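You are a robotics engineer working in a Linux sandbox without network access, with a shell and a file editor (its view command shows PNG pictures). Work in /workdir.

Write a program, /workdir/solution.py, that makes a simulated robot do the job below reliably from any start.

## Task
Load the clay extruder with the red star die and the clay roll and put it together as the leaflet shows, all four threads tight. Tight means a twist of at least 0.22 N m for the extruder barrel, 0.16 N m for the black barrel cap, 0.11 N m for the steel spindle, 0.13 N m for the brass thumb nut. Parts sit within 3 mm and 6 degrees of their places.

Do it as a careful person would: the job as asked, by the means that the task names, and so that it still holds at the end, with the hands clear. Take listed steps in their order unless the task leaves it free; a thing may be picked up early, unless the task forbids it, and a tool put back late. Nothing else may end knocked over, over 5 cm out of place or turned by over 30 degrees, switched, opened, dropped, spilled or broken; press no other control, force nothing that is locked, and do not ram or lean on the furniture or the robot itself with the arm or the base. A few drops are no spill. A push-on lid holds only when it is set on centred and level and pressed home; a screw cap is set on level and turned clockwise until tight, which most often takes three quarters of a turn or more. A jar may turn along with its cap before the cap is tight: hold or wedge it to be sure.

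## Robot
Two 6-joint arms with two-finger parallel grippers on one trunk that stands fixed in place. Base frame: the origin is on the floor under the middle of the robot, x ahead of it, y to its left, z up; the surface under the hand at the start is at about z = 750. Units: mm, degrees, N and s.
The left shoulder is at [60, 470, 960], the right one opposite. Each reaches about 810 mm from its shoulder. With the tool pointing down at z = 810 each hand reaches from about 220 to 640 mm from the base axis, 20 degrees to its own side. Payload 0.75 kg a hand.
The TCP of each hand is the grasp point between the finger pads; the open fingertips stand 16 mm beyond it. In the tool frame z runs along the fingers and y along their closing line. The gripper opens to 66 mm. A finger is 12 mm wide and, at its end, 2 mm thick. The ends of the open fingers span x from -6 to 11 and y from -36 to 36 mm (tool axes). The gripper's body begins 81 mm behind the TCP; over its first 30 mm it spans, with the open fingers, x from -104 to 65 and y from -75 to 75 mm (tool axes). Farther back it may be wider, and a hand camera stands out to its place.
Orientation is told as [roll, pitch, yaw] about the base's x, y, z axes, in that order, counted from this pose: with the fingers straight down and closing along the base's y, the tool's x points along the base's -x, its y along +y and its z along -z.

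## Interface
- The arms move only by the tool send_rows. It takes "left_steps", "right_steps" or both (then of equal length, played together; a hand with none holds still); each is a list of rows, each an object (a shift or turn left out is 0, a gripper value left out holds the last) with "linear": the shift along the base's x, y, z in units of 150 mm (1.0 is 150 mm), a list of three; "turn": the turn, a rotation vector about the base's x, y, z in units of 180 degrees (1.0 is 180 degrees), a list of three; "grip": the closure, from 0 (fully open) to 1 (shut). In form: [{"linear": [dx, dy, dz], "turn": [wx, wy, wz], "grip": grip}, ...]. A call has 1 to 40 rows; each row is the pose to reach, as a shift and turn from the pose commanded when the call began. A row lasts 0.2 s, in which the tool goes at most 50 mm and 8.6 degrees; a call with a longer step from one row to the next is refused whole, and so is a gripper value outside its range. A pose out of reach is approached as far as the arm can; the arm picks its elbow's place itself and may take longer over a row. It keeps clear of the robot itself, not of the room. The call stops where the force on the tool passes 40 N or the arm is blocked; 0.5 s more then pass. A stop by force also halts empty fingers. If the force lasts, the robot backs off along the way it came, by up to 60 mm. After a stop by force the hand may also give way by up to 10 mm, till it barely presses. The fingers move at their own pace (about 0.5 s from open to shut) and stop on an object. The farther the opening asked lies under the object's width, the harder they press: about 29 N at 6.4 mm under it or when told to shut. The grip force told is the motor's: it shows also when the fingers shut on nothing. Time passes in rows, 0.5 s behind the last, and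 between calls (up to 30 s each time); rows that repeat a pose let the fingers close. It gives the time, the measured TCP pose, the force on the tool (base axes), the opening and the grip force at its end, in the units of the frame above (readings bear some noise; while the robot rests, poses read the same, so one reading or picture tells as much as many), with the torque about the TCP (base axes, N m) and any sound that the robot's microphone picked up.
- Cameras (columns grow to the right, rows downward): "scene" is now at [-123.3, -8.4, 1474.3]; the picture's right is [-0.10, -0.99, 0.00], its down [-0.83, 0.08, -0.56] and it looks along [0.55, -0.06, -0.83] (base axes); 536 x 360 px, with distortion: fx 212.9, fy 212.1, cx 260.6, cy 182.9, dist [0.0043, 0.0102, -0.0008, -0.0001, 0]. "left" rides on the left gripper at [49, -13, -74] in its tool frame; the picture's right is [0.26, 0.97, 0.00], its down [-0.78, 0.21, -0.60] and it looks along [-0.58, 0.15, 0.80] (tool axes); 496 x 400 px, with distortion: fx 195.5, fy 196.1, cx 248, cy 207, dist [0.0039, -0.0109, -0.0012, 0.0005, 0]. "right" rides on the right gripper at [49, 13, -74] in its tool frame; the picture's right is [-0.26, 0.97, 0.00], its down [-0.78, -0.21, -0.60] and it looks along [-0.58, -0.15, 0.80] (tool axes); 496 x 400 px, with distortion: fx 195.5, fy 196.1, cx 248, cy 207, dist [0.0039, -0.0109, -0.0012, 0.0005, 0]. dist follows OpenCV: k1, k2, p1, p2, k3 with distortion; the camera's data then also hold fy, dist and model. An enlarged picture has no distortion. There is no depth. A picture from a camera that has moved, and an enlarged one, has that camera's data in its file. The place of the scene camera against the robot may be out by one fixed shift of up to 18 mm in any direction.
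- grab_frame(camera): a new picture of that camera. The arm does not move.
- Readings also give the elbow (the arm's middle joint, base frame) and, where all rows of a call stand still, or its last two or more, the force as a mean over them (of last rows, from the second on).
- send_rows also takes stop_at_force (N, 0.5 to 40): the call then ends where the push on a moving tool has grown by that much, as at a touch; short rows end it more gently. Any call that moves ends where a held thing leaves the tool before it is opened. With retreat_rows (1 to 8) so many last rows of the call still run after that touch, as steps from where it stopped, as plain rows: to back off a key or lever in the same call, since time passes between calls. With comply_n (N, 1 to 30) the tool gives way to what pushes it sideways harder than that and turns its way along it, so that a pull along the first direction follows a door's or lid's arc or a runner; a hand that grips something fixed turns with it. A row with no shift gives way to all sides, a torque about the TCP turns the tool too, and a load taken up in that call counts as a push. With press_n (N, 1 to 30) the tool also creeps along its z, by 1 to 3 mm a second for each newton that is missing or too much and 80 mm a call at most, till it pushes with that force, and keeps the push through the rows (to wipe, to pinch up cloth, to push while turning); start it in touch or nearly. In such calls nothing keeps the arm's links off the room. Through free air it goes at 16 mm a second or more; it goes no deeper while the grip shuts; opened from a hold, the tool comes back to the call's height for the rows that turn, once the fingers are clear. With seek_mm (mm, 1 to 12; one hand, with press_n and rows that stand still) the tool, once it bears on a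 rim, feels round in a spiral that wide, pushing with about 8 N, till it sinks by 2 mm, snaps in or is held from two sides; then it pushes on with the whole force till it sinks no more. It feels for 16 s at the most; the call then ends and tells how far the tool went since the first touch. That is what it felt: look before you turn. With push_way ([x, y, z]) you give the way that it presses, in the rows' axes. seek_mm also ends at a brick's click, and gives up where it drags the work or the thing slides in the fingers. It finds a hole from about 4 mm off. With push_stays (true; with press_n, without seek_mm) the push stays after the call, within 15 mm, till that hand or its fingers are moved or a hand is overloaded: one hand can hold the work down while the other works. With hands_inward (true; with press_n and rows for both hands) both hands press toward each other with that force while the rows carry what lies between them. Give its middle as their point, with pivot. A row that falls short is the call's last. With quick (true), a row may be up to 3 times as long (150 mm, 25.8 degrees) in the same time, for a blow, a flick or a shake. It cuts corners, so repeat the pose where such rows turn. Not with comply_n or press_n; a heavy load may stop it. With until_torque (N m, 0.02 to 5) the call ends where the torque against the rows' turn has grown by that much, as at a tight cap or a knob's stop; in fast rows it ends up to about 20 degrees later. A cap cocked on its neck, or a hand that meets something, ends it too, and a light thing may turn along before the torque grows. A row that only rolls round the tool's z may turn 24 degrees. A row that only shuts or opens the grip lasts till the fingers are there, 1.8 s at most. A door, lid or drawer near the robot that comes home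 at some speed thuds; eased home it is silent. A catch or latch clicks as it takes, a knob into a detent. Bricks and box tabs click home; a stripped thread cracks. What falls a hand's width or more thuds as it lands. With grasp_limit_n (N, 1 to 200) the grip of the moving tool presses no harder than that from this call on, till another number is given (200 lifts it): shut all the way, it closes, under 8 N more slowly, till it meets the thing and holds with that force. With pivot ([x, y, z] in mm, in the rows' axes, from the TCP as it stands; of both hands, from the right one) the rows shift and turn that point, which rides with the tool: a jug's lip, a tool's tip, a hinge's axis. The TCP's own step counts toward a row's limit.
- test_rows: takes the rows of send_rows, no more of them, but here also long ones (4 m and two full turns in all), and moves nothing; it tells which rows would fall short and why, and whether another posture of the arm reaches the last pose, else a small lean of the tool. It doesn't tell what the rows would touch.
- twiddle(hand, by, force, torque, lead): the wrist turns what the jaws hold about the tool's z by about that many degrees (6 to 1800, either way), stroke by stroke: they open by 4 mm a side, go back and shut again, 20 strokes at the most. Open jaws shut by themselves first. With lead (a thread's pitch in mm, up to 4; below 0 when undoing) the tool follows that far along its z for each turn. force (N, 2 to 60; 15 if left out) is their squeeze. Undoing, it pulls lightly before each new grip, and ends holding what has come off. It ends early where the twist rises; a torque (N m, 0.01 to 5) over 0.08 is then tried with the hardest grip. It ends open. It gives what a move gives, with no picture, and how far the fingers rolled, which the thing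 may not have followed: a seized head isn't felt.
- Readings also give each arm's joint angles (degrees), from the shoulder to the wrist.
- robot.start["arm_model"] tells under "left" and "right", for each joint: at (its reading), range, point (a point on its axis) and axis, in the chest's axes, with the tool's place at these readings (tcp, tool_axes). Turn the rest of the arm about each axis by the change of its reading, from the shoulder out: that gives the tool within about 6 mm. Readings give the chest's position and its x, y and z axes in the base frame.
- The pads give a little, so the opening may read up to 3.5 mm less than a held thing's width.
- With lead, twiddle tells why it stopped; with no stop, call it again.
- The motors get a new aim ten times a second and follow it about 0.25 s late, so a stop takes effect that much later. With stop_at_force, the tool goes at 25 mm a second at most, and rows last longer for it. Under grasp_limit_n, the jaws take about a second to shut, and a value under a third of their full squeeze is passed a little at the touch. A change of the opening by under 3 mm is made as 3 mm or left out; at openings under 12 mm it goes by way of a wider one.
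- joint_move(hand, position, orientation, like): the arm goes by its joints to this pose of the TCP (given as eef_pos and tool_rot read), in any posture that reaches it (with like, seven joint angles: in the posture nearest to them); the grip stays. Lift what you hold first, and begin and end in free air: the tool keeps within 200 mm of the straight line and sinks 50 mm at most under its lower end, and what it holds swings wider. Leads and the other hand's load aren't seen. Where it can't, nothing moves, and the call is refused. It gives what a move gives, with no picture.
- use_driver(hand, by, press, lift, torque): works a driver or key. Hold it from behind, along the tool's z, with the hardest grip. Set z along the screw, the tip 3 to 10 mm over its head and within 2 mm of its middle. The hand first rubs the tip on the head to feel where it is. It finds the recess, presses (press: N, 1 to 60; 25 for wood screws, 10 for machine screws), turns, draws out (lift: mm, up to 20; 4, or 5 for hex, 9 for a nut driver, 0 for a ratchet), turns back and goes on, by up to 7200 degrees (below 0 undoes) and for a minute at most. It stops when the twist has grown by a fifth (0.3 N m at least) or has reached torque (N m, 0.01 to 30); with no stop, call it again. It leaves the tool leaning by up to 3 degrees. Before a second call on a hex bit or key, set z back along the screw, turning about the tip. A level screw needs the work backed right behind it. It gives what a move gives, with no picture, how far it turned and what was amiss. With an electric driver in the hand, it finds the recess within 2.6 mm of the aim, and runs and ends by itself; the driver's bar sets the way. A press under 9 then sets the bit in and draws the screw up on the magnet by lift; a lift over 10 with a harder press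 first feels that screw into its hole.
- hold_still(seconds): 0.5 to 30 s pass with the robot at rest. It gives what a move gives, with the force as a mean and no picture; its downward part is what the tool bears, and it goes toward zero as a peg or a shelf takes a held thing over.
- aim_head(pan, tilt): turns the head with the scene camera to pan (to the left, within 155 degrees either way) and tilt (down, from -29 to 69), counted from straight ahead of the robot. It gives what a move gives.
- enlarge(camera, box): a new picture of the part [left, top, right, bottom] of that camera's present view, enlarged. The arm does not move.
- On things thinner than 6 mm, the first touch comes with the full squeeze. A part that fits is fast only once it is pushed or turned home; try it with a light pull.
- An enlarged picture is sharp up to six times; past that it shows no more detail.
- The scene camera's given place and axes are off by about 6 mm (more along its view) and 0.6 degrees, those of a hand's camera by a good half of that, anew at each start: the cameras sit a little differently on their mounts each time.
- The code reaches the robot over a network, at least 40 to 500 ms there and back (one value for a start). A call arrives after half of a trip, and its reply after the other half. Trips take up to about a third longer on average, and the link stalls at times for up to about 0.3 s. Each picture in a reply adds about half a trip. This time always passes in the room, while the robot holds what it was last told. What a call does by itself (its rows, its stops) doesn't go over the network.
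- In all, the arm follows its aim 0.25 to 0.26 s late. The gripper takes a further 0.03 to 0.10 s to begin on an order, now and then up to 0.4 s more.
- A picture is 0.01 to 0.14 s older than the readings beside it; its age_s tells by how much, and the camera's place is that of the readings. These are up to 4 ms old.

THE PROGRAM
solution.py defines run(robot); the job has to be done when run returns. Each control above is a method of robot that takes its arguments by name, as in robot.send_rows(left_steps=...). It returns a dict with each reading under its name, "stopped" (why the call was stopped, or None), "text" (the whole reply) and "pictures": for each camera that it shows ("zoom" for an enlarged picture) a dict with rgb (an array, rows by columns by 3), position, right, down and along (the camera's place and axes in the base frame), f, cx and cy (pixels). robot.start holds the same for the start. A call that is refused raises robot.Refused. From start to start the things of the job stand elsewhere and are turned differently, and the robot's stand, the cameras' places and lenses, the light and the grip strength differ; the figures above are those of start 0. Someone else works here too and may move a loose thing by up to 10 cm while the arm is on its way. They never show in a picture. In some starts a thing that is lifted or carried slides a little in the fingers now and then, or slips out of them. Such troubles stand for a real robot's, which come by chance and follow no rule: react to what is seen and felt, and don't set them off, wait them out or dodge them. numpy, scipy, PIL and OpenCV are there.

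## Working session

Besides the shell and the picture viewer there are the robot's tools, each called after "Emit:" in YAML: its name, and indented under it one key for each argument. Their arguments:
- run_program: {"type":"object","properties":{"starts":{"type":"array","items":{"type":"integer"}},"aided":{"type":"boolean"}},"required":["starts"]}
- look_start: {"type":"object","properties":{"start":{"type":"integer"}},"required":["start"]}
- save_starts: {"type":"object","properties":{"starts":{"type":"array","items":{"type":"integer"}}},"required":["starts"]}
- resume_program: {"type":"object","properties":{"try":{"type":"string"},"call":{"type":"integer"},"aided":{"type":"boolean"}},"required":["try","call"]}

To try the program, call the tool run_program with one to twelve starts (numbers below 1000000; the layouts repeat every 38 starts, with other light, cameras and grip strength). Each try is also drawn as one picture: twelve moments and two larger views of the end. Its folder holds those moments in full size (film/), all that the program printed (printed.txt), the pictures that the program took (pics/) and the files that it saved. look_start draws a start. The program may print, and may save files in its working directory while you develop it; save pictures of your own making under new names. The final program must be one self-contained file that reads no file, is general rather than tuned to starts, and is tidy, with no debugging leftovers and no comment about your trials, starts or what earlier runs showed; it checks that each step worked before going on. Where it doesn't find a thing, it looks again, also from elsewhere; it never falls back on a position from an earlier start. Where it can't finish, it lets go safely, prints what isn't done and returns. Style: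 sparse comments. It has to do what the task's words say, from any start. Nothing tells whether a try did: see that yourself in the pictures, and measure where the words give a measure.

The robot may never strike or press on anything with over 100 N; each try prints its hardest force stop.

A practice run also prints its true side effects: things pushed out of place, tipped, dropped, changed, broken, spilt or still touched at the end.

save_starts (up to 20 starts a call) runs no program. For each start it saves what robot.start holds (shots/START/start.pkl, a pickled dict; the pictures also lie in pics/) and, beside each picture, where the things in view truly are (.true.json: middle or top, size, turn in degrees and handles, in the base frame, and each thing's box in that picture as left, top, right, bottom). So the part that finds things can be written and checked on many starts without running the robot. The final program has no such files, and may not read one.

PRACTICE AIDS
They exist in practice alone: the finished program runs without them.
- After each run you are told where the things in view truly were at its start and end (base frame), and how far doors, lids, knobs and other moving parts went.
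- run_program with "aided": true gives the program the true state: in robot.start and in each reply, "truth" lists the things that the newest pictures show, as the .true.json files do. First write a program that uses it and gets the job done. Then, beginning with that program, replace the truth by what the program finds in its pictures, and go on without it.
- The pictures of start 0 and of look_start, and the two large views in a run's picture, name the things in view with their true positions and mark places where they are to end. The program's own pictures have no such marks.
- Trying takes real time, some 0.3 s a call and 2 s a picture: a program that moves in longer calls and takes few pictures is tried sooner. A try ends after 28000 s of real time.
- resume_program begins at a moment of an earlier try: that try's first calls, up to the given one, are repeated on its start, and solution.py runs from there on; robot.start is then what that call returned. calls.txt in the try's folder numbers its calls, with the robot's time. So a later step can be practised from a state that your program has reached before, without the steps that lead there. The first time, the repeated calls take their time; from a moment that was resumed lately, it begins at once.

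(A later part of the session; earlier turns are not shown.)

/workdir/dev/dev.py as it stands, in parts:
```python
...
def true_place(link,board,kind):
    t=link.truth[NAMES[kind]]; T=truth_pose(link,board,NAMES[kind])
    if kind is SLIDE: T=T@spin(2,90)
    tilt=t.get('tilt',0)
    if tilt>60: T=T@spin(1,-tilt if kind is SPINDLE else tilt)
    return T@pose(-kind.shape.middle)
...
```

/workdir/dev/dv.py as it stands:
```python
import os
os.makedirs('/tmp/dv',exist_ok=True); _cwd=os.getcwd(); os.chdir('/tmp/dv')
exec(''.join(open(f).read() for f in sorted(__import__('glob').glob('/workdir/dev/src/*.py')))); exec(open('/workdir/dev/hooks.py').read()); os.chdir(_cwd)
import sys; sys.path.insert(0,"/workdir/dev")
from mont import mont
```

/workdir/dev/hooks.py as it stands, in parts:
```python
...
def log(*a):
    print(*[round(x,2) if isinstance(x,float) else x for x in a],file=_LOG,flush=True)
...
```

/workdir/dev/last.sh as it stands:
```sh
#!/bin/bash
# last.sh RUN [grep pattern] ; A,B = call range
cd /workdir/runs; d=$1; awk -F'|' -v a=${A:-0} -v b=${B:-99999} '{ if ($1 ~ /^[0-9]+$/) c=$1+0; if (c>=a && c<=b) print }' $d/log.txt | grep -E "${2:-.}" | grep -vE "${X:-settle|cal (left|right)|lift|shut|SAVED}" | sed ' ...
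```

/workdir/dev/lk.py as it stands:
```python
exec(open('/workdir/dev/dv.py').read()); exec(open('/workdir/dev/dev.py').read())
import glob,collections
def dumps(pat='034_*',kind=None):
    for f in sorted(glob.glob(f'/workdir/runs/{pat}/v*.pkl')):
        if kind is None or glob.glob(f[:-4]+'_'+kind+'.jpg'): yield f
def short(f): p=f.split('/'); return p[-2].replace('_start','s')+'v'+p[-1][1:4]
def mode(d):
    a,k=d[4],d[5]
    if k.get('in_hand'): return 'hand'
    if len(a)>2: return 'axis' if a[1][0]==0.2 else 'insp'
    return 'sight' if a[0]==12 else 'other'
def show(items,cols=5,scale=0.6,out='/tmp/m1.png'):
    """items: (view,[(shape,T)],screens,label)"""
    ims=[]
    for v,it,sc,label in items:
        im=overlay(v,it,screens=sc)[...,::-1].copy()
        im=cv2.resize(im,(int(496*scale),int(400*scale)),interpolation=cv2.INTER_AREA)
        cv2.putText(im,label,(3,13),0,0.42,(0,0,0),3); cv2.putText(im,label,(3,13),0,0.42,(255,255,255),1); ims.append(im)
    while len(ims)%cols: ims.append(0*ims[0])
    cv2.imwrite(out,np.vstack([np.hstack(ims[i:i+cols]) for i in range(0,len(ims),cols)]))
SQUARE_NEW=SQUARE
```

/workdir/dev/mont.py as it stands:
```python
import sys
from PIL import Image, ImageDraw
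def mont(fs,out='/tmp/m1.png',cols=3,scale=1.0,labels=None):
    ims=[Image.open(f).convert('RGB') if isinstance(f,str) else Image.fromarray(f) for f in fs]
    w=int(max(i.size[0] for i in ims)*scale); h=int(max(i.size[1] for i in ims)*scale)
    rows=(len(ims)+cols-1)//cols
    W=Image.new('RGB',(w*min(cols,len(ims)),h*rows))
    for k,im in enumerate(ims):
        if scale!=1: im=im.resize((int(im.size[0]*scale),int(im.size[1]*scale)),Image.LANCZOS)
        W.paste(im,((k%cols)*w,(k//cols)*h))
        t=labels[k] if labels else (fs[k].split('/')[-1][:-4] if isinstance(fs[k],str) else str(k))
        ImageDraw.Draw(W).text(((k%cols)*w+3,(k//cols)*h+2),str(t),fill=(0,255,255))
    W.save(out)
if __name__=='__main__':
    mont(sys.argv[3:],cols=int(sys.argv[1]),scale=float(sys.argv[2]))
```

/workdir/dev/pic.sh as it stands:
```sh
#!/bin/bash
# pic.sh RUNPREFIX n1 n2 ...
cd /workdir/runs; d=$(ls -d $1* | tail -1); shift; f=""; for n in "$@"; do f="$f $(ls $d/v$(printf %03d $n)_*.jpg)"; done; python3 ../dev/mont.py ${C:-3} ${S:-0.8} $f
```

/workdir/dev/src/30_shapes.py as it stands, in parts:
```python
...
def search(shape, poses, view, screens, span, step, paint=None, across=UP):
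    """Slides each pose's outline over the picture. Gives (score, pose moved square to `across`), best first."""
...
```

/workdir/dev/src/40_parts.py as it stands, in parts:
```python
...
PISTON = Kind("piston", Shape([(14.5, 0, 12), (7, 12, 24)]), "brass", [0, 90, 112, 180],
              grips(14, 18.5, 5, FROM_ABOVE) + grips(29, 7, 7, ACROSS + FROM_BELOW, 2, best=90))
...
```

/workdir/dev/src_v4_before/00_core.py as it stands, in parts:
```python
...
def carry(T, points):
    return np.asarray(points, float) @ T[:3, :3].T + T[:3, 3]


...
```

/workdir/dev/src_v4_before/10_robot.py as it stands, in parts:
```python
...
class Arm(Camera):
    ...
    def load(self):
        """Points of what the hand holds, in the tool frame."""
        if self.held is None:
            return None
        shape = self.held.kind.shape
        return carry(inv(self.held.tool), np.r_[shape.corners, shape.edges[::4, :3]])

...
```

```bash
cd /workdir/dev; W=170 ./last.sh 034_start1 "plan piston|piston|TROUBLE|shut" | head -30; X=zzz A=215 B=300 W=170 ./last.sh 034_start1 | head -70
```

```text
292|401 plan piston 9.5 3.6 left -40 [-5.8 0. 30.9] None
296|409 look v23 piston 0.9 [-0. -0. -0.] [1.3 -1. 0.6]
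306|420 TROUBLE the fingers missed the piston fetch/pick Trouble
318|426 plan piston 10.5 3.6 left -40 [-5.8 0. 30.9] None
322|434 look v26 piston 0.9 [-0. -0.1 0.] [0.9 -0.6 0.6]
332|444 TROUBLE the fingers missed the piston fetch/pick Trouble
344|451 plan piston 11.0 3.6 left -52 [-7.4 0. 29.7] None
348|460 look v29 piston 0.9 [-0.1 -0. 0.] [1. -0.6 1.4]
358|470 look v31 piston 0.9 [-0.5 0.4 -0.] [0.7 0.2 0.4]
366|479 look v33 piston 0.9 [0.3 0. -0.] [0.1 -0. -0.1]
374|487 look v34 piston 0.0 [0. 0. 0.] [0. 0. 0.]
380|493 look v35 piston 1.0 [-0.1 -0. -0.] [-0.1 0.7 0.1]
216|334 stroke 17.6 51.0 0.2 0.0 [-0.4 -0.6 -0.1] T(0,0) z62-155 yaw147 tilt0
218|336 stroke 7.6 51.0 0.2 0.0 [-0.8 -0.2 -0.1] T(0,0) z62-155 yaw137 tilt0
220|338 stroke -2.3 51.0 0.1 -0.0 [-1.1 0.2 -0.2] T(0,0) z62-155 yaw126 tilt0
222|339 stroke -12.3 51.2 0.4 0.2 [-0.3 1.2 -0.3] T(0,0) z62-155 yaw120 tilt0
224|341 stroke -22.3 51.4 0.3 0.1 [-0.5 1.3 -0.3] T(0,0) z62-155 yaw120 tilt0
226|342 stroke -32.3 51.2 0.6 0.4 [-0.5 1.5 -0.1] T(0,0) z62-155 yaw120 tilt0
228|344 stroke -42.3 51.0 0.3 0.1 [-1.4 1.6 -0.0] T(0,0) z62-155 yaw120 tilt0
232|349 SAVED barrel
survey sta0.8 die1.2 nut1.2 die1.2 rol1.2 sli1.1 bar1.0 cap1.0 pis1.0 spi1.04
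242|353 plan clay roll 5.7 3.2 right -40 [-5.2 0. 59.6] None
246|361 look v17 clay roll 0.9 [0.1 0.1 0.] [1.6 1.3 1.5]
248|364 settle [1.1 0.4 -1.4] [-0.1 0. 1.3 -0.8 -2.0 0.8] [-0.0 0.1 1.3 -0.6 -1.8 0.9] [-0.0 0. -0.0 0.0 -0. -0.0]
249|365 settle [2.1 0.4 0.1] [0. 0. 0. -0.9 -0.1 0.5] [0. -0.0 -0.0 -0.6 -0.3 0.4] [-0.0 0. -0.0 0.0 -0.0 -0.0]
251|367 settle [-0.0 -0.3 -1.9] [-0.0 0. 0.6 -0.3 -0.8 0.4] [0.0 0.0 0.6 -0.4 -0.8 0.6] [-0.0 0. -0.0 -0.0 0. -0.0]
252|368 settle [0.9 -0.4 0.4] [0. 0. 0. -0.4 0.1 0.2] [-0.0 0.0 -0.1 0.0 0.3 -0.0] [-0.0 0. -0.0 -0.0 0.0 -0.1]
253|370 shut 27.6 3.2
254|372 lift [0.0 -0.2 0.0 -0.1 0.1 0.0]
257|374 look v18 clay roll 0.9 [0.2 -0.6 -0.] [-0.7 -0.1 0.9]
257|374 placing 1.0 [42.3 39.2 63.7 -0.1 37.1 0.5]
260|377 look v19 barrel 0.7 [-0.1 -0. -0.] [1. -0.4 0.4]
265|382 look v20 clay roll 0.9 [-0.2 0.3 0.] [-0.4 -0.2 -0.2]
268|385 settle [1.2 1.7 -0.0] [0. 0. 0. 0.1 -0.5 -0.1] [0.0 -0.0 0.1 0.0 -0.5 0.0] [-0.0 0. -0.0 -0.0 -0.0 -0.]
268|385 over [-0.5 -0.1 42.8] [-0.0 0.0 -0.0]
269|386 down 0 [-1.1 -0.8 35.8] [-0.2 0.1 0.1] [0.7 2.3 3.8]
270|388 down 0 [0.2 -0.6 28.4] [-0.4 0. 0.1] [1. 0.1 3.5]
271|389 down 0 [-0.3 -0.3 19.4] [-0.1 0.1 -0.0] [1. 1.1 3.5]
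272|390 down 0 [-1.1 -1.0 11.7] [-0.0 0.1 -0.0] [0.3 0.9 3.4]
273|391 down 0 [-1.3 -0.7 4.] [-0.0 0.1 -0.1] [1.1 1.3 4.7]
274|392 down 0 [-0.3 0.7 -2.4] [0.0 0.1 -0.0] [-10. -9.4 2.5]
277|394 look v21 clay roll 0.9 [0.3 -0.4 -0.] [-0.2 -0.1 0.1]
278|394 rest [0.4 0.7 -2.1] 0.5 T(0,1) z113-169 yaw-50 tilt1
283|401 clay 1.0
284|401 inspect 1.0 [-0. 0. 0.] T(0,1) z84-140 yaw-50 tilt0
284|401 SAVED roll
survey sta0.7 die1.2 die1.2 nut1.2 sli1.1 bar1.1 pis1.0 cap1.0 spi1.00
292|401 plan piston 9.5 3.6 left -40 [-5.8 0. 30.9] None
296|409 look v23 piston 0.9 [-0. -0. -0.] [1.3 -1. 0.6]
298|411 look v24 thumb nut 0.6 [-0. -0. -0.] [-0.2 -0.9 -0.1]
```

```bash
cd /workdir/dev; X=zzz A=298 B=358 W=190 ./last.sh 034_start1 | head -40; C=4 S=0.7 ./pic.sh 034_start1/ 23 26 29 31; grep -i piston /workdir/runs/034_start1/*.txt | head -5 | cut -c1-300; ls /workdir/runs/034_start1 | grep -v "^[vs][0-9]"
```

```text
298|411 look v24 thumb nut 0.6 [-0. -0. -0.] [-0.2 -0.9 -0.1]
301|414 settle [-1.3 -0.6 -1.4] [0.2 0. 0. -0.8 -0.0 0.8] [0.1 0.0 -0.1 -0.8 -0.1 0.9] [-0.0 0.0 -0.0 -0.0 -0.0 0.0]
302|415 settle [-1.1 -1.2 -0.4] [-0.1 0. 0.5 1.2 -0.1 -1.0] [-0.0 -0.0 0.2 0.6 -0.2 -0.9] [0.0 0.0 -0.0 -0.0 -0.0 -0.0]
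303|416 settle [-1.3 -0.6 -0.5] [0.1 0. 0. -0.3 0.2 0.5] [0.0 -0.0 0.0 -0.2 -0.0 0.5] [0. 0.0 0.0 0.1 -0.0 -0.0]
304|417 settle [-1.1 -0.8 -0.3] [0. 0. 0. 0.1 0.3 -0.1] [-0.0 0. -0.0 -0.1 0.6 -0.0] [0.0 0.0 0.0 0.0 0.0 -0.0]
305|418 settle [0.7 -0.9 -0.6] [0.1 0. 0. -0.1 -0.4 0.2] [0.1 0.0 -0.0 -0.5 -0.1 0.3] [0.0 0.0 0.0 0.1 -0.0 -0.0]
306|420 shut 0.0 16.8
306|420 TROUBLE the fingers missed the piston fetch/pick Trouble
survey sta0.8 die1.2 die1.2 nut1.2 sli1.1 bar1.0 cap1.0 spi1.0 pis0.83
318|426 plan piston 10.5 3.6 left -40 [-5.8 0. 30.9] None
322|434 look v26 piston 0.9 [-0. -0.1 0.] [0.9 -0.6 0.6]
324|436 look v27 thumb nut 0.7 [-0. -0. -0.] [-0.4 -1. -0.1]
326|438 settle [1.1 0.1 -1.3] [0.0 0. 1.2 0.7 -1.9 -0.7] [0.0 0.0 0.9 0.4 -1.7 -0.5] [0.0 0. 0.0 0.1 -0.0 -0.0]
328|440 settle [1.1 0.1 -1.3] [0.0 0. 0.4 0.2 -0.9 -0.5] [-0.0 -0.0 0.5 0.0 -0.9 -0.3] [0.0 0. 0.0 0.2 -0.1 -0.0]
329|442 settle [0.3 -1.0 0.2] [0. 0. 0. 0.4 0.0 -0.4] [0.0 0.0 0.3 0.3 -0.3 -0.4] [0.0 0. 0.0 0.3 -0.1 -0.1]
330|442 settle [0.5 -0.6 0.9] [0.0 0. -0.3 -0.1 0.3 0.1] [0.0 -0.0 -0.1 -0.1 0.3 0.1] [0.0 0. 0.0 0.3 -0.1 -0.1]
331|444 settle [1.3 -0.3 0.6] [-0.0 0. 0. 0.5 -0.1 -0.4] [-0.0 -0.0 0.0 0.3 -0.4 -0.3] [0.0 0. -0.0 0.3 -0.1 -0.1]
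332|444 shut 0.0 15.9
332|444 TROUBLE the fingers missed the piston fetch/pick Trouble
survey sta0.8 die1.2 die1.2 nut1.2 bar1.1 sli1.1 pis1.1 cap1.0 spi1.01
344|451 plan piston 11.0 3.6 left -52 [-7.4 0. 29.7] None
348|460 look v29 piston 0.9 [-0.1 -0. 0.] [1. -0.6 1.4]
350|461 look v30 thumb nut 0.8 [-0. 0. 0.] [-0.3 -3.9 -0.1]
353|465 settle [-1.8 -0.5 -1.9] [0.0 0. 0.7 0.3 -0.4 -0.3] [0.0 0.0 0.4 0.1 -0.3 -0.3] [-0. 0. -0.0 0.1 -0. -0.0]
354|466 shut 13.0 21.0
355|468 lift [-0.0 -0.1 0.2 0.1 -0.2 0.2]
358|470 look v31 piston 0.9 [-0.5 0.4 -0.] [0.7 0.2 0.4]
358|470 placing 2.9 [44.2 43.3 62.2 6.1 23.2 -8.7]
/workdir/runs/034_start1/log.txt:292|401 plan piston 9.52 3.63 left -40 [-5.84  0.   30.91] None
/workdir/runs/034_start1/log.txt:296|409 look v23 piston 0.98 [-0. -0. -0.] [ 1.3 -1.   0.6]
/workdir/runs/034_start1/log.txt:306|420 TROUBLE the fingers missed the piston fetch/pick Trouble
/workdir/runs/034_start1/log.txt:318|426 plan piston 10.53 3.63 left -40 [-5.84  0.   30.91] None
/workdir/runs/034_start1/log.txt:322|434 look v26 piston 0.91 [-0.  -0.1  0. ] [ 0.9 -0.6  0.6]
bar.pkl
barrel.pkl
calls.txt
cap.pkl
die.pkl
film
film.png
log.txt
nut.pkl
pics
piston.pkl
printed.txt
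roll.pkl
slide.pkl
solution.py
spindle.pkl
start.pklls: cannot access '034_start1/v082_slide.jpg/v023_*.jpg': Not a directory
ls: cannot access '034_start1/v082_slide.jpg/v026_*.jpg': Not a directory
ls: cannot access '034_start1/v082_slide.jpg/v029_*.jpg': Not a directory
ls: cannot access '034_start1/v082_slide.jpg/v031_*.jpg': Not a directory
Traceback (most recent call last):
  File "/workdir/runs/../dev/mont.py", line 15, in <module>
    mont(sys.argv[3:],cols=int(sys.argv[1]),scale=float(sys.argv[2]))
    ~~~~^^^^^^^^^^^^^^^^^^^^^^^^^^^^^^^^^^^^^^^^^^^^^^^^^^^^^^^^^^^^^
  File "/workdir/runs/../dev/mont.py", line 5, in mont
    w=int(max(i.size[0] for i in ims)*scale); h=int(max(i.size[1] for i in ims)*scale)
          ~~~^^^^^^^^^^^^^^^^^^^^^^^^
ValueError: max() iterable argument is empty
```

View /tmp/m1.png

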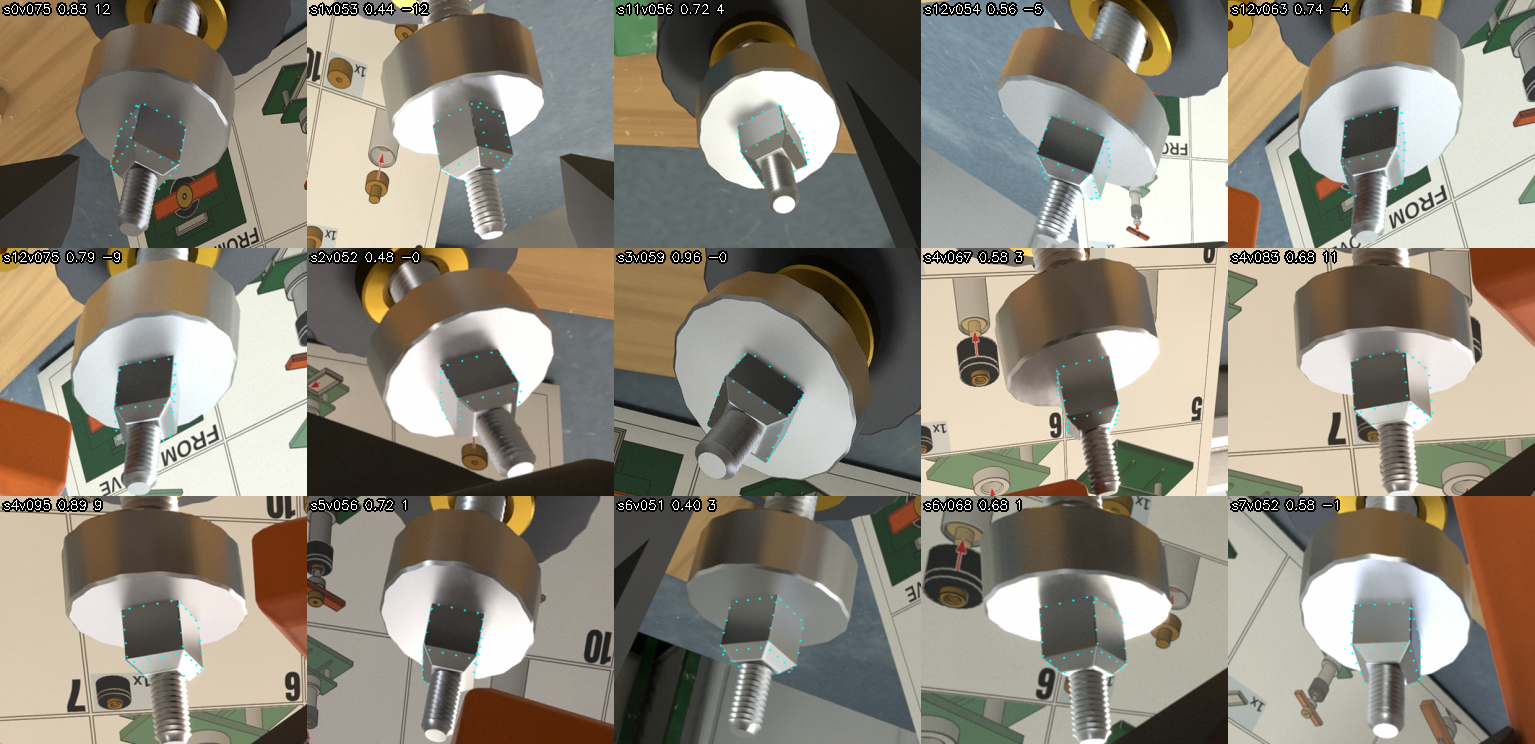

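```bash
cd /workdir/dev; python3 mont.py 4 0.7 ../runs/034_start1/v023*.jpg ../runs/034_start1/v026*.jpg ../runs/034_start1/v029*.jpg ../runs/034_start1/v031*.jpg; sed -n 298,310p ../runs/034_start1/calls.txt | cut -c1-200
cat > /tmp/p.py <<'E'
exec(open('/workdir/dev/lk.py').read())
for n in (22,25,28):
    d,wood,frame,fixed,places,built,tr=load(f'/workdir/runs/034_start1/s0{n}.pkl')
    t=tr['brass piston']; print(t['centre'],t['foot_top_z'],t['tilt'])
    link=type('L',(),{'truth':tr}); board=type('B',(),{'frame':frame})
    print('true',true_place(link,board,PISTON)[:3,3])
    print('seen',load(f'/workdir/runs/034_start1/v0{n+1}.pkl')[7][:3,3])
E
python3 /tmp/p.py
```

```text
298 414.3 s send_rows
299 415.3 s send_rows
300 416.3 s send_rows
301 417.3 s send_rows
302 418.3 s send_rows
303 419.6 s send_rows
304 420.5 s send_rows
305 421.7 s send_rows
306 424.0 s send_rows
307 426.1 s joint_move
308 426.2 s enlarge
309 426.3 s enlarge
310 426.5 s enlarge
[580.0, 257.0, 772.0] [760.0, 784.0] 0
true [582. 249. 760.]
seen [584.28 248.55 760.64]
[583.0, 217.0, 772.0] [760.0, 784.0] 0
true [585. 209. 760.]
seen [586.73 208.56 760.64]
[584.0, 186.0, 772.0] [760.0, 784.0] 0
true [586. 178. 760.]
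seen [588.13 177.71 761.35]
```

View /tmp/m1.png

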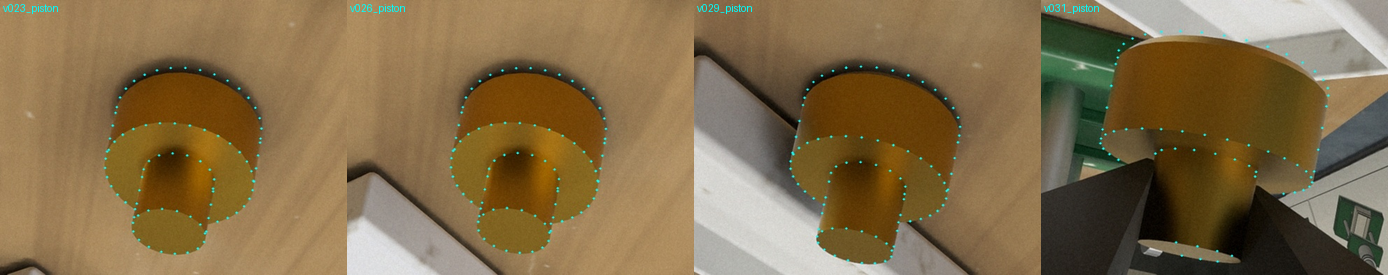

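```bash
cat > /tmp/p.py <<'E'
exec(open('/workdir/dev/lk.py').read())
for n in (23,26,29,31):
    d=load(f'/workdir/runs/034_start1/v0{n}.pkl'); T=d[1][0][1]
    print('tool z',T[:3,2],'y',T[:3,1],'cam',d[0].eye, 'part',d[7][:3,3])
for p in (0,-28,-40,-52):
    g=[g for g in PISTON.grips if g.pitch==p][0]
    tip=carry(g.tool,[[-3.5,0,16],[8.5,0,16],[-5,0,6],[11,0,6]]); print(p,tip[:,[0,2]].round(1).tolist())
E
python3 /tmp/p.py; cd /workdir/runs; for d in 034_start*; do echo $d $(grep -E "plan piston" $d/log.txt | awk '{print $6,$7}') $(grep -A14 "plan piston" $d/log.txt | grep -E "shut" | awk '{print $3}'); done; grep -h "look .* piston" 034_start*/log.txt | awk '$5>0.6' | cut -c1-90 | head -60
```

```text
tool z [ 0.   -0.64 -0.77] y [ 1. -0.  0.] cam [570.96 369.02 865.17] part [584.28 248.55 760.64]
tool z [-0.   -0.64 -0.77] y [ 1. -0. -0.] cam [574.12 328.67 865.31] part [586.73 208.56 760.64]
tool z [-0.   -0.79 -0.62] y [ 1. -0. -0.] cam [575.29 308.22 839.67] part [588.13 177.71 761.35]
tool z [ 0.   -0.79 -0.62] y [ 1.   -0.01  0.01] cam [576.24 275.33 846.38] part [588.01 177.24 811.75]
0 [[3.5, 13.5], [-8.5, 13.5], [5.0, 23.5], [-11.0, 23.5]]
-28 [[6.5, 18.8], [-4.1, 13.1], [3.1, 28.3], [-11.0, 20.8]]
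-40 [[7.1, 20.9], [-2.1, 13.2], [1.8, 29.5], [-10.4, 19.2]]
-52 [[7.3, 22.6], [-0.1, 13.2], [0.4, 30.0], [-9.5, 17.4]]
034_start0 left 28 13.0
034_start1 left -40 left -40 left -52 0.0 0.0 13.0
034_start11 left 0 right 0 12.9 12.9
034_start12 left -40 12.9
034_start16
034_start2 left -40 13.0
034_start3 left 15 13.0
034_start4 left 28 12.7
034_start5 left 28 13.0
034_start6 left 28 13.0
034_start7 left 28 12.9
034_start8 left 28 12.6
553|884 look v47 piston 0.95 [1.3 5.9 0.3] [ 1.7  2.3 -1.8]
558|887 look v49 piston 0.88 [-0.2  0.5 -0.1] [ 0.1  0.1 -0.3]
568|898 look v51 piston 0.92 [-0.3 -1.4 -0.1] [0.2 0.4 0.7]
579|910 look v53 piston 0.79 [ 0.4 -0.8 -0. ] [0.6 0.5 1.3]
585|915 look v54 piston 0.75 [-2.1 -5.6  0.1] [ 1.  -0.4  1. ]
591|921 look v55 piston 0.63 [ 0.1 -0.1  0. ] [-0.  -0.7  0.1]
296|409 look v23 piston 0.98 [-0. -0. -0.] [ 1.3 -1.   0.6]
322|434 look v26 piston 0.91 [-0.  -0.1  0. ] [ 0.9 -0.6  0.6]
348|460 look v29 piston 0.97 [-0.1 -0.   0. ] [ 1.  -0.6  1.4]
358|470 look v31 piston 0.92 [-0.5  0.4 -0. ] [0.7 0.2 0.4]
366|479 look v33 piston 0.92 [ 0.3  0.  -0. ] [ 0.1 -0.  -0.1]
380|493 look v35 piston 1.0 [-0.1 -0.  -0. ] [-0.1  0.7  0.1]
329|527 look v27 piston 0.9 [-0.  -0.1 -0. ] [0.7 0.1 0.2]
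341|541 look v29 piston 0.96 [-0.9 -1.7  0. ] [0.6 0.1 1.1]
344|544 look v30 piston 0.99 [-0.1 -0.   0. ] [1.3 0.  0.2]
363|567 look v32 piston 0.9 [ 0.1 -0.   0. ] [0.5 1.1 0.6]
374|580 look v34 piston 0.95 [ 1.5 -1.2 -0. ] [-0.7  0.3  1.4]
383|591 look v36 piston 0.93 [-0. -0.  0.] [-0.   0.1  0.7]
402|612 look v38 piston 1.0 [-0.  -0.1 -0. ] [ 0.2 -0.1  0.1]
342|477 look v30 piston 0.96 [ 0. -0. -0.] [ 0.2  1.1 -0.3]
353|489 look v32 piston 0.93 [ 2.9 -1.4  0. ] [0.6 1.3 1.5]
361|497 look v34 piston 0.88 [ 0.4  0.3 -0. ] [-0.  -0.1 -0.2]
370|506 look v35 piston 1.0 [ 0.2  0.3 -0. ] [-0.1  0.3 -0.2]
376|512 look v36 piston 1.0 [-0.1 -0.1 -0. ] [ 0.4 -0.3  0.1]
299|419 look v23 piston 0.95 [0. 0. 0.] [-0.9 -0.3 -0.4]
311|432 look v25 piston 0.96 [ 2.1 -0.1 -0. ] [-0.1  0.5  1. ]
319|440 look v27 piston 0.85 [1.4 0.5 0. ] [-0.1  0.2 -0.2]
329|451 look v28 piston 1.0 [-0.5 -0.3 -0. ] [-0.   0.1  0.2]
335|456 look v29 piston 1.0 [-0.1 -0.  -0. ] [ 0.  -0.1  0.1]
315|501 look v26 piston 0.98 [ 0. -0. -0.] [ 0.6 -0.2 -0.6]
325|514 look v28 piston 1.0 [-0.5  0.  -0. ] [0.2 0.6 0.3]
333|525 look v30 piston 0.95 [-0.4  0.   0. ] [0.  0.1 0.7]
344|539 look v31 piston 1.0 [ 2.  -6.9  0. ] [1.5 0.1 1.5]
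350|546 look v32 piston 0.67 [-0.1 -0.  -0. ] [-0.7 -0.8  0.1]
429|799 look v36 piston 0.93 [1.5 0.3 0.4] [ 2.4  2.9 -2. ]
439|812 look v38 piston 0.88 [-0.9 -0.7 -0.5] [ 0.2 -0.1  0.6]
450|826 look v40 piston 0.81 [ 0.4  0.6 -0. ] [-0.1  0.2  0.5]
457|833 look v41 piston 0.65 [-2.7 -8.7  0.1] [ 2.3 -0.1  1.3]
468|846 look v44 piston 1.0 [-0.2 -0.  -0. ] [-0.3 -0.5  0.2]
288|383 look v23 piston 0.9 [1.  1.4 0. ] [-0.1 -0.4 -0.3]
302|397 look v25 piston 0.97 [-0.3 -1.4 -0. ] [ 0.2 -0.1  0.1]
311|408 look v27 piston 0.98 [ 0.7 -0.1 -0. ] [-0.2 -0.1  0.9]
321|418 look v28 piston 0.88 [-0.3 -0.2  0. ] [-0.   0.1  0.5]
327|423 look v29 piston 0.7 [-0.  -0.1 -0. ] [-1.1 -0.   0. ]
302|396 look v25 piston 0.81 [0. 0. 0.] [-0.1  0.6  0. ]
316|410 look v27 piston 0.97 [-0.3 -0.5 -0. ] [0.  0.2 0.4]
327|421 look v29 piston 0.66 [ 0.4 -0.4 -0. ] [-0.2 -0.   0.1]
340|434 look v31 piston 0.64 [ 0.1 -0.1  0. ] [-1.  -0.8  0. ]
287|390 look v23 piston 0.95 [ 0.1 -0.   0. ] [ 0.5 -0.4 -0.2]
299|402 look v25 piston 1.0 [-0.8  0.2  0. ] [0.4 1.1 1.1]
312|413 look v27 piston 0.95 [-1.4 -1.4  0. ] [ 0.4 -0.5  0.2]
321|422 look v28 piston 0.99 [-1.  -1.1  0. ] [-0.  -0.   0.5]
327|427 look v29 piston 0.68 [-0.  -0.1  0. ] [-0.5 -1.7  0. ]
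279|424 look v23 piston 0.9 [-0.1  0.  -0. ] [-0.9 -0.2  0.5]
292|439 look v25 piston 0.91 [ 0.6  0.2 -0. ] [ 0.3  0.1 -0.1]
302|451 look v27 piston 0.85 [ 0.1 -0.6 -0. ] [0.  0.1 0.6]
312|463 look v28 piston 0.65 [-6.9 -3.9 -0. ] [ 1.1 -1.8  1.3]
323|476 look v31 piston 0.84 [-0.1 -0.1 -0. ] [ 0.7 -0.2  0.1]
```

```bash
cd /workdir/runs; cat > /tmp/p.py <<'E'
import glob,re
for f in sorted(glob.glob('034_start*/log.txt')):
    cur=[];out=[]
    for l in open(f):
        m=re.search(r'stroke (-?[\d.]+) ([\d.]+) (-?[\d.]+) (-?[\d.]+) .*\] ?(.*)',l)
        if m and float(m[1])<25:
            y=re.search(r'yaw(-?\d+)',m[5]); cur.append((float(m[1]),float(m[4]),int(y[1]) if y else None,float(m[2])))
        if ('SAVED' in l or 'TROUBLE' in l) and cur:
            s=''; last=None
            for t,fe,y,w in cur:
                d='?' if y is None or last is None else (last-y+180)%360-180
                s+=f" {int(round(fe*100))}/{d}"; last=y
            out.append(f"{l.split()[2][:3]}({cur[-1][0]:.0f}):"+s[-75:]); cur=[]
    print(f[4:-8]); print('\n'.join('   '+o for o in out))
E
python3 /tmp/p.py; grep -h " rest " 034_start*/log.txt | awk '{print $(NF-4), $NF}' | tr '\n' ';' | cut -c1-1500
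```

```text
start0
   bar(-30): -1/? -7/10 -3/9 19/0 68/3 22/0
   cap(-30): 2/? 5/10 6/10 52/5 61/1 43/1
   spi(-31): 23/? 31/0 24/0 7/0 26/0 10/0
   nut(-40): -6/? -3/10 8/9 16/6 8/0 26/1 15/0
start1
   bar(-42): 2/? 1/10 -6/11 24/6 13/0 42/0 16/0
   cap(-30): -12/? -11/10 0/10 11/10 20/9 41/6
   spi(-30): -9/? -6/10 -3/10 4/9 10/10 19/9
   nut(-140): 0/10 5/9 -6/10 -3/10 -3/10 8/8 8/4 9/7 13/2 4/0 15/0 9/0 1/0 11/1 3/0 17/0
start11
   bar(-70): 6/? 3/10 4/9 -2/11 -7/10 -4/9 -2/10 2/10 28/9 48/1
   cap(-30): 5/? 8/9 30/10 44/9 54/1 66/2
   spi(-30): 2/? 4/8 14/8 20/8 21/2 11/0
   nut(-50): 1/? 2/10 1/10 14/9 23/5 9/0 21/0 12/1
start12
   bar(-40): 3/? -1/10 3/10 1/9 12/0 41/1 21/0
   cap(-30): -8/? -5/10 4/10 11/9 20/10 50/8
   spi(-42): -4/? 0/10 -2/10 11/9 6/0 19/1 14/0
   nut(-130):10 -2/9 1/10 -7/10 -20/10 -5/9 -3/10 14/9 16/6 11/3 -3/0 5/0 11/1 19/0 16/0
start16
   bar(-32): 5/? -4/10 13/10 80/7 29/0 30/1
start2
   bar(-70): -4/? -6/10 -2/10 -2/10 3/10 -1/10 -1/10 -2/10 28/9 50/2
   cap(-30): 6/? 11/10 15/10 29/6 23/1 46/1
   spi(-40): -1/? 10/10 10/8 8/9 11/2 5/0 27/1
   nut(-87): 0/? 6/9 0/10 4/10 7/10 8/2 7/0 16/3 2/0 16/0 13/0 17/0
start3
   bar(-110): 1/? 3/10 1/11 4/9 4/11 -4/10 1/10 0/10 5/10 7/10 -4/10 1/10 22/8 52/4
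   cap(-30): 8/? 22/10 38/9 40/3 60/1 33/0
   spi(-30): 9/? 9/10 17/8 8/0 26/0 9/0
   nut(-80): -2/? 7/10 10/9 3/0 10/0 6/2 -5/0 14/0 4/0 21/1 16/0
start4
   bar(-30): 2/? 5/10 70/8 40/1 82/0 30/0
   cap(-30): 6/? 10/10 6/10 37/9 42/2 97/3
   spi(-60): 8/? 3/10 3/10 -5/10 -11/10 -3/10 1/10 8/10 19/10
   nut(-29): 12/? 30/11 15/11 15/9 20/3 12/2
start5
   bar(-63): 3/? -1/9 -6/11 -14/10 -5/10 -2/10 1/11 38/8 19/1
   cap(-30): 2/? 10/9 5/10 30/9 27/0 21/1
   spi(-30): -6/? 13/10 19/9 13/1 22/0 13/0
   nut(-60): -4/? -8/10 5/10 1/10 9/9 24/6 7/0 25/0 13/0
start6
   bar(-30): -3/? -7/10 -7/10 30/6 53/1 44/2
   cap(-30): 6/? 4/9 11/11 44/4 103/3 61/0
   spi(-33): -1/? 6/10 11/10 18/4 5/0 31/0
start7
   bar(-30): -5/? -4/10 0/10 32/5 62/2 25/1
   cap(-30): 12/? 12/10 23/9 56/4 44/1 57/0
   spi(-30): 1/? 9/10 13/10 5/2 31/0 12/0
   nut(-27): 2/? 7/10 21/9 21/5 13/1 13/0
start8
   bar(-30): -4/? -9/10 3/10 23/3 63/2 30/1
   cap(-27): 7/? 9/9 14/10 65/9 27/1 64/0
   spi(-30): -5/? 2/10 16/10 25/8 4/0 28/0
   nut(-60): -3/? -1/10 -4/10 -4/10 5/9 18/6 3/0 23/0 15/0
2.98 tilt39;0.15 tilt39;0.24 tilt39;0.34 tilt0;0.7 tilt0;0.61 tilt1;5.94 tilt1;0.17 tilt0;1.13 tilt0;3.1 tilt5;0.19 tilt0;0.43 tilt0;3.94 tilt5;1.08 tilt0;3.4 tilt4;0.44 tilt0;0.51 tilt1;0.19 tilt0;0.34 tilt0;0.17 tilt0;0.74 tilt1;0.13 tilt0;0.9 tilt0;0.62 tilt1;0.16 tilt0;0.8 tilt0;0.49 tilt1;0.64 tilt0;0.2 tilt0;0.94 tilt2;1.82 tilt0;0.39 tilt1;0.26 tilt0;0.34 tilt0;0.61 tilt1;0.53 tilt1;0.48 tilt0;0.57 tilt0;1.97 tilt1;1.05 tilt1;3.54 tilt4;0.29 tilt1;0.17 tilt0;4.85 tilt5;0.53 tilt0;4.25 tilt4;0.41 tilt0;2.58 tilt1;3.31 tilt3;6.64 tilt6;0.52 tilt1;0.54 tilt0;0.81 tilt0;0.15 tilt0;0.81 tilt2;0.34 tilt0;0.24 tilt0;1.64 tilt0;0.29 tilt0;0.67 tilt0;0.42 tilt0;7.28 tilt0;0.82 tilt0;0.19 tilt0;0.42 tilt4;0.88 tilt0;0.19 tilt0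;0.17 tilt0;8.4 tilt8;5.25 tilt5;4.26 tilt4;0.37 tilt1;1.74 tilt0;0.59 tilt1;9.2 tilt1;0.09 tilt0;6.18 tilt6;7.75 tilt8;0.02 tilt1;0.62 tilt1;1.05 tilt0;0.57 tilt2;0.05 tilt0;0.54 tilt0;0.09 tilt0;1.19 tilt3;0.1 tilt0;0.38 tilt0;0.14 tilt0;0.16 tilt0;0.43 tilt0;1.31 tilt53;0.4 tilt0;0.86 tilt6;0.22 tilt0;1.93 tilt0;1.47 tilt1;0.53 tilt1;0.27 tilt0;0.19 tilt0;3.89 tilt2;1.02 tilt47;1.84 tilt2;0.6 tilt0;0.17 tilt0;1.8 tilt2;0.7 tilt0;0.07 tilt0;0.53 tilt2;0.16 tilt0;3.76 tilt2;2.3 tilt3;2.94 tilt3;1.45 tilt2;0.94 tilt1;1.19 tilt1;4.32 tilt5;1.25 tilt1;1.91 tilt2;2.2 tilt2;5.12 tilt5;1.76 tilt2;1.09 tilt2;1.69 tilt2;5.43 tilt8;1.68 tilt2;2.3 tilt3;1.58 tilt2;1.06 tilt5;0.78 tilt4;0.83 tilt4;1.76 tilt2;5.35 tilt3;3.63 tilt1;0.21 tilt0;0.51 tilt0;1.7 tilt3;7.7 t
```

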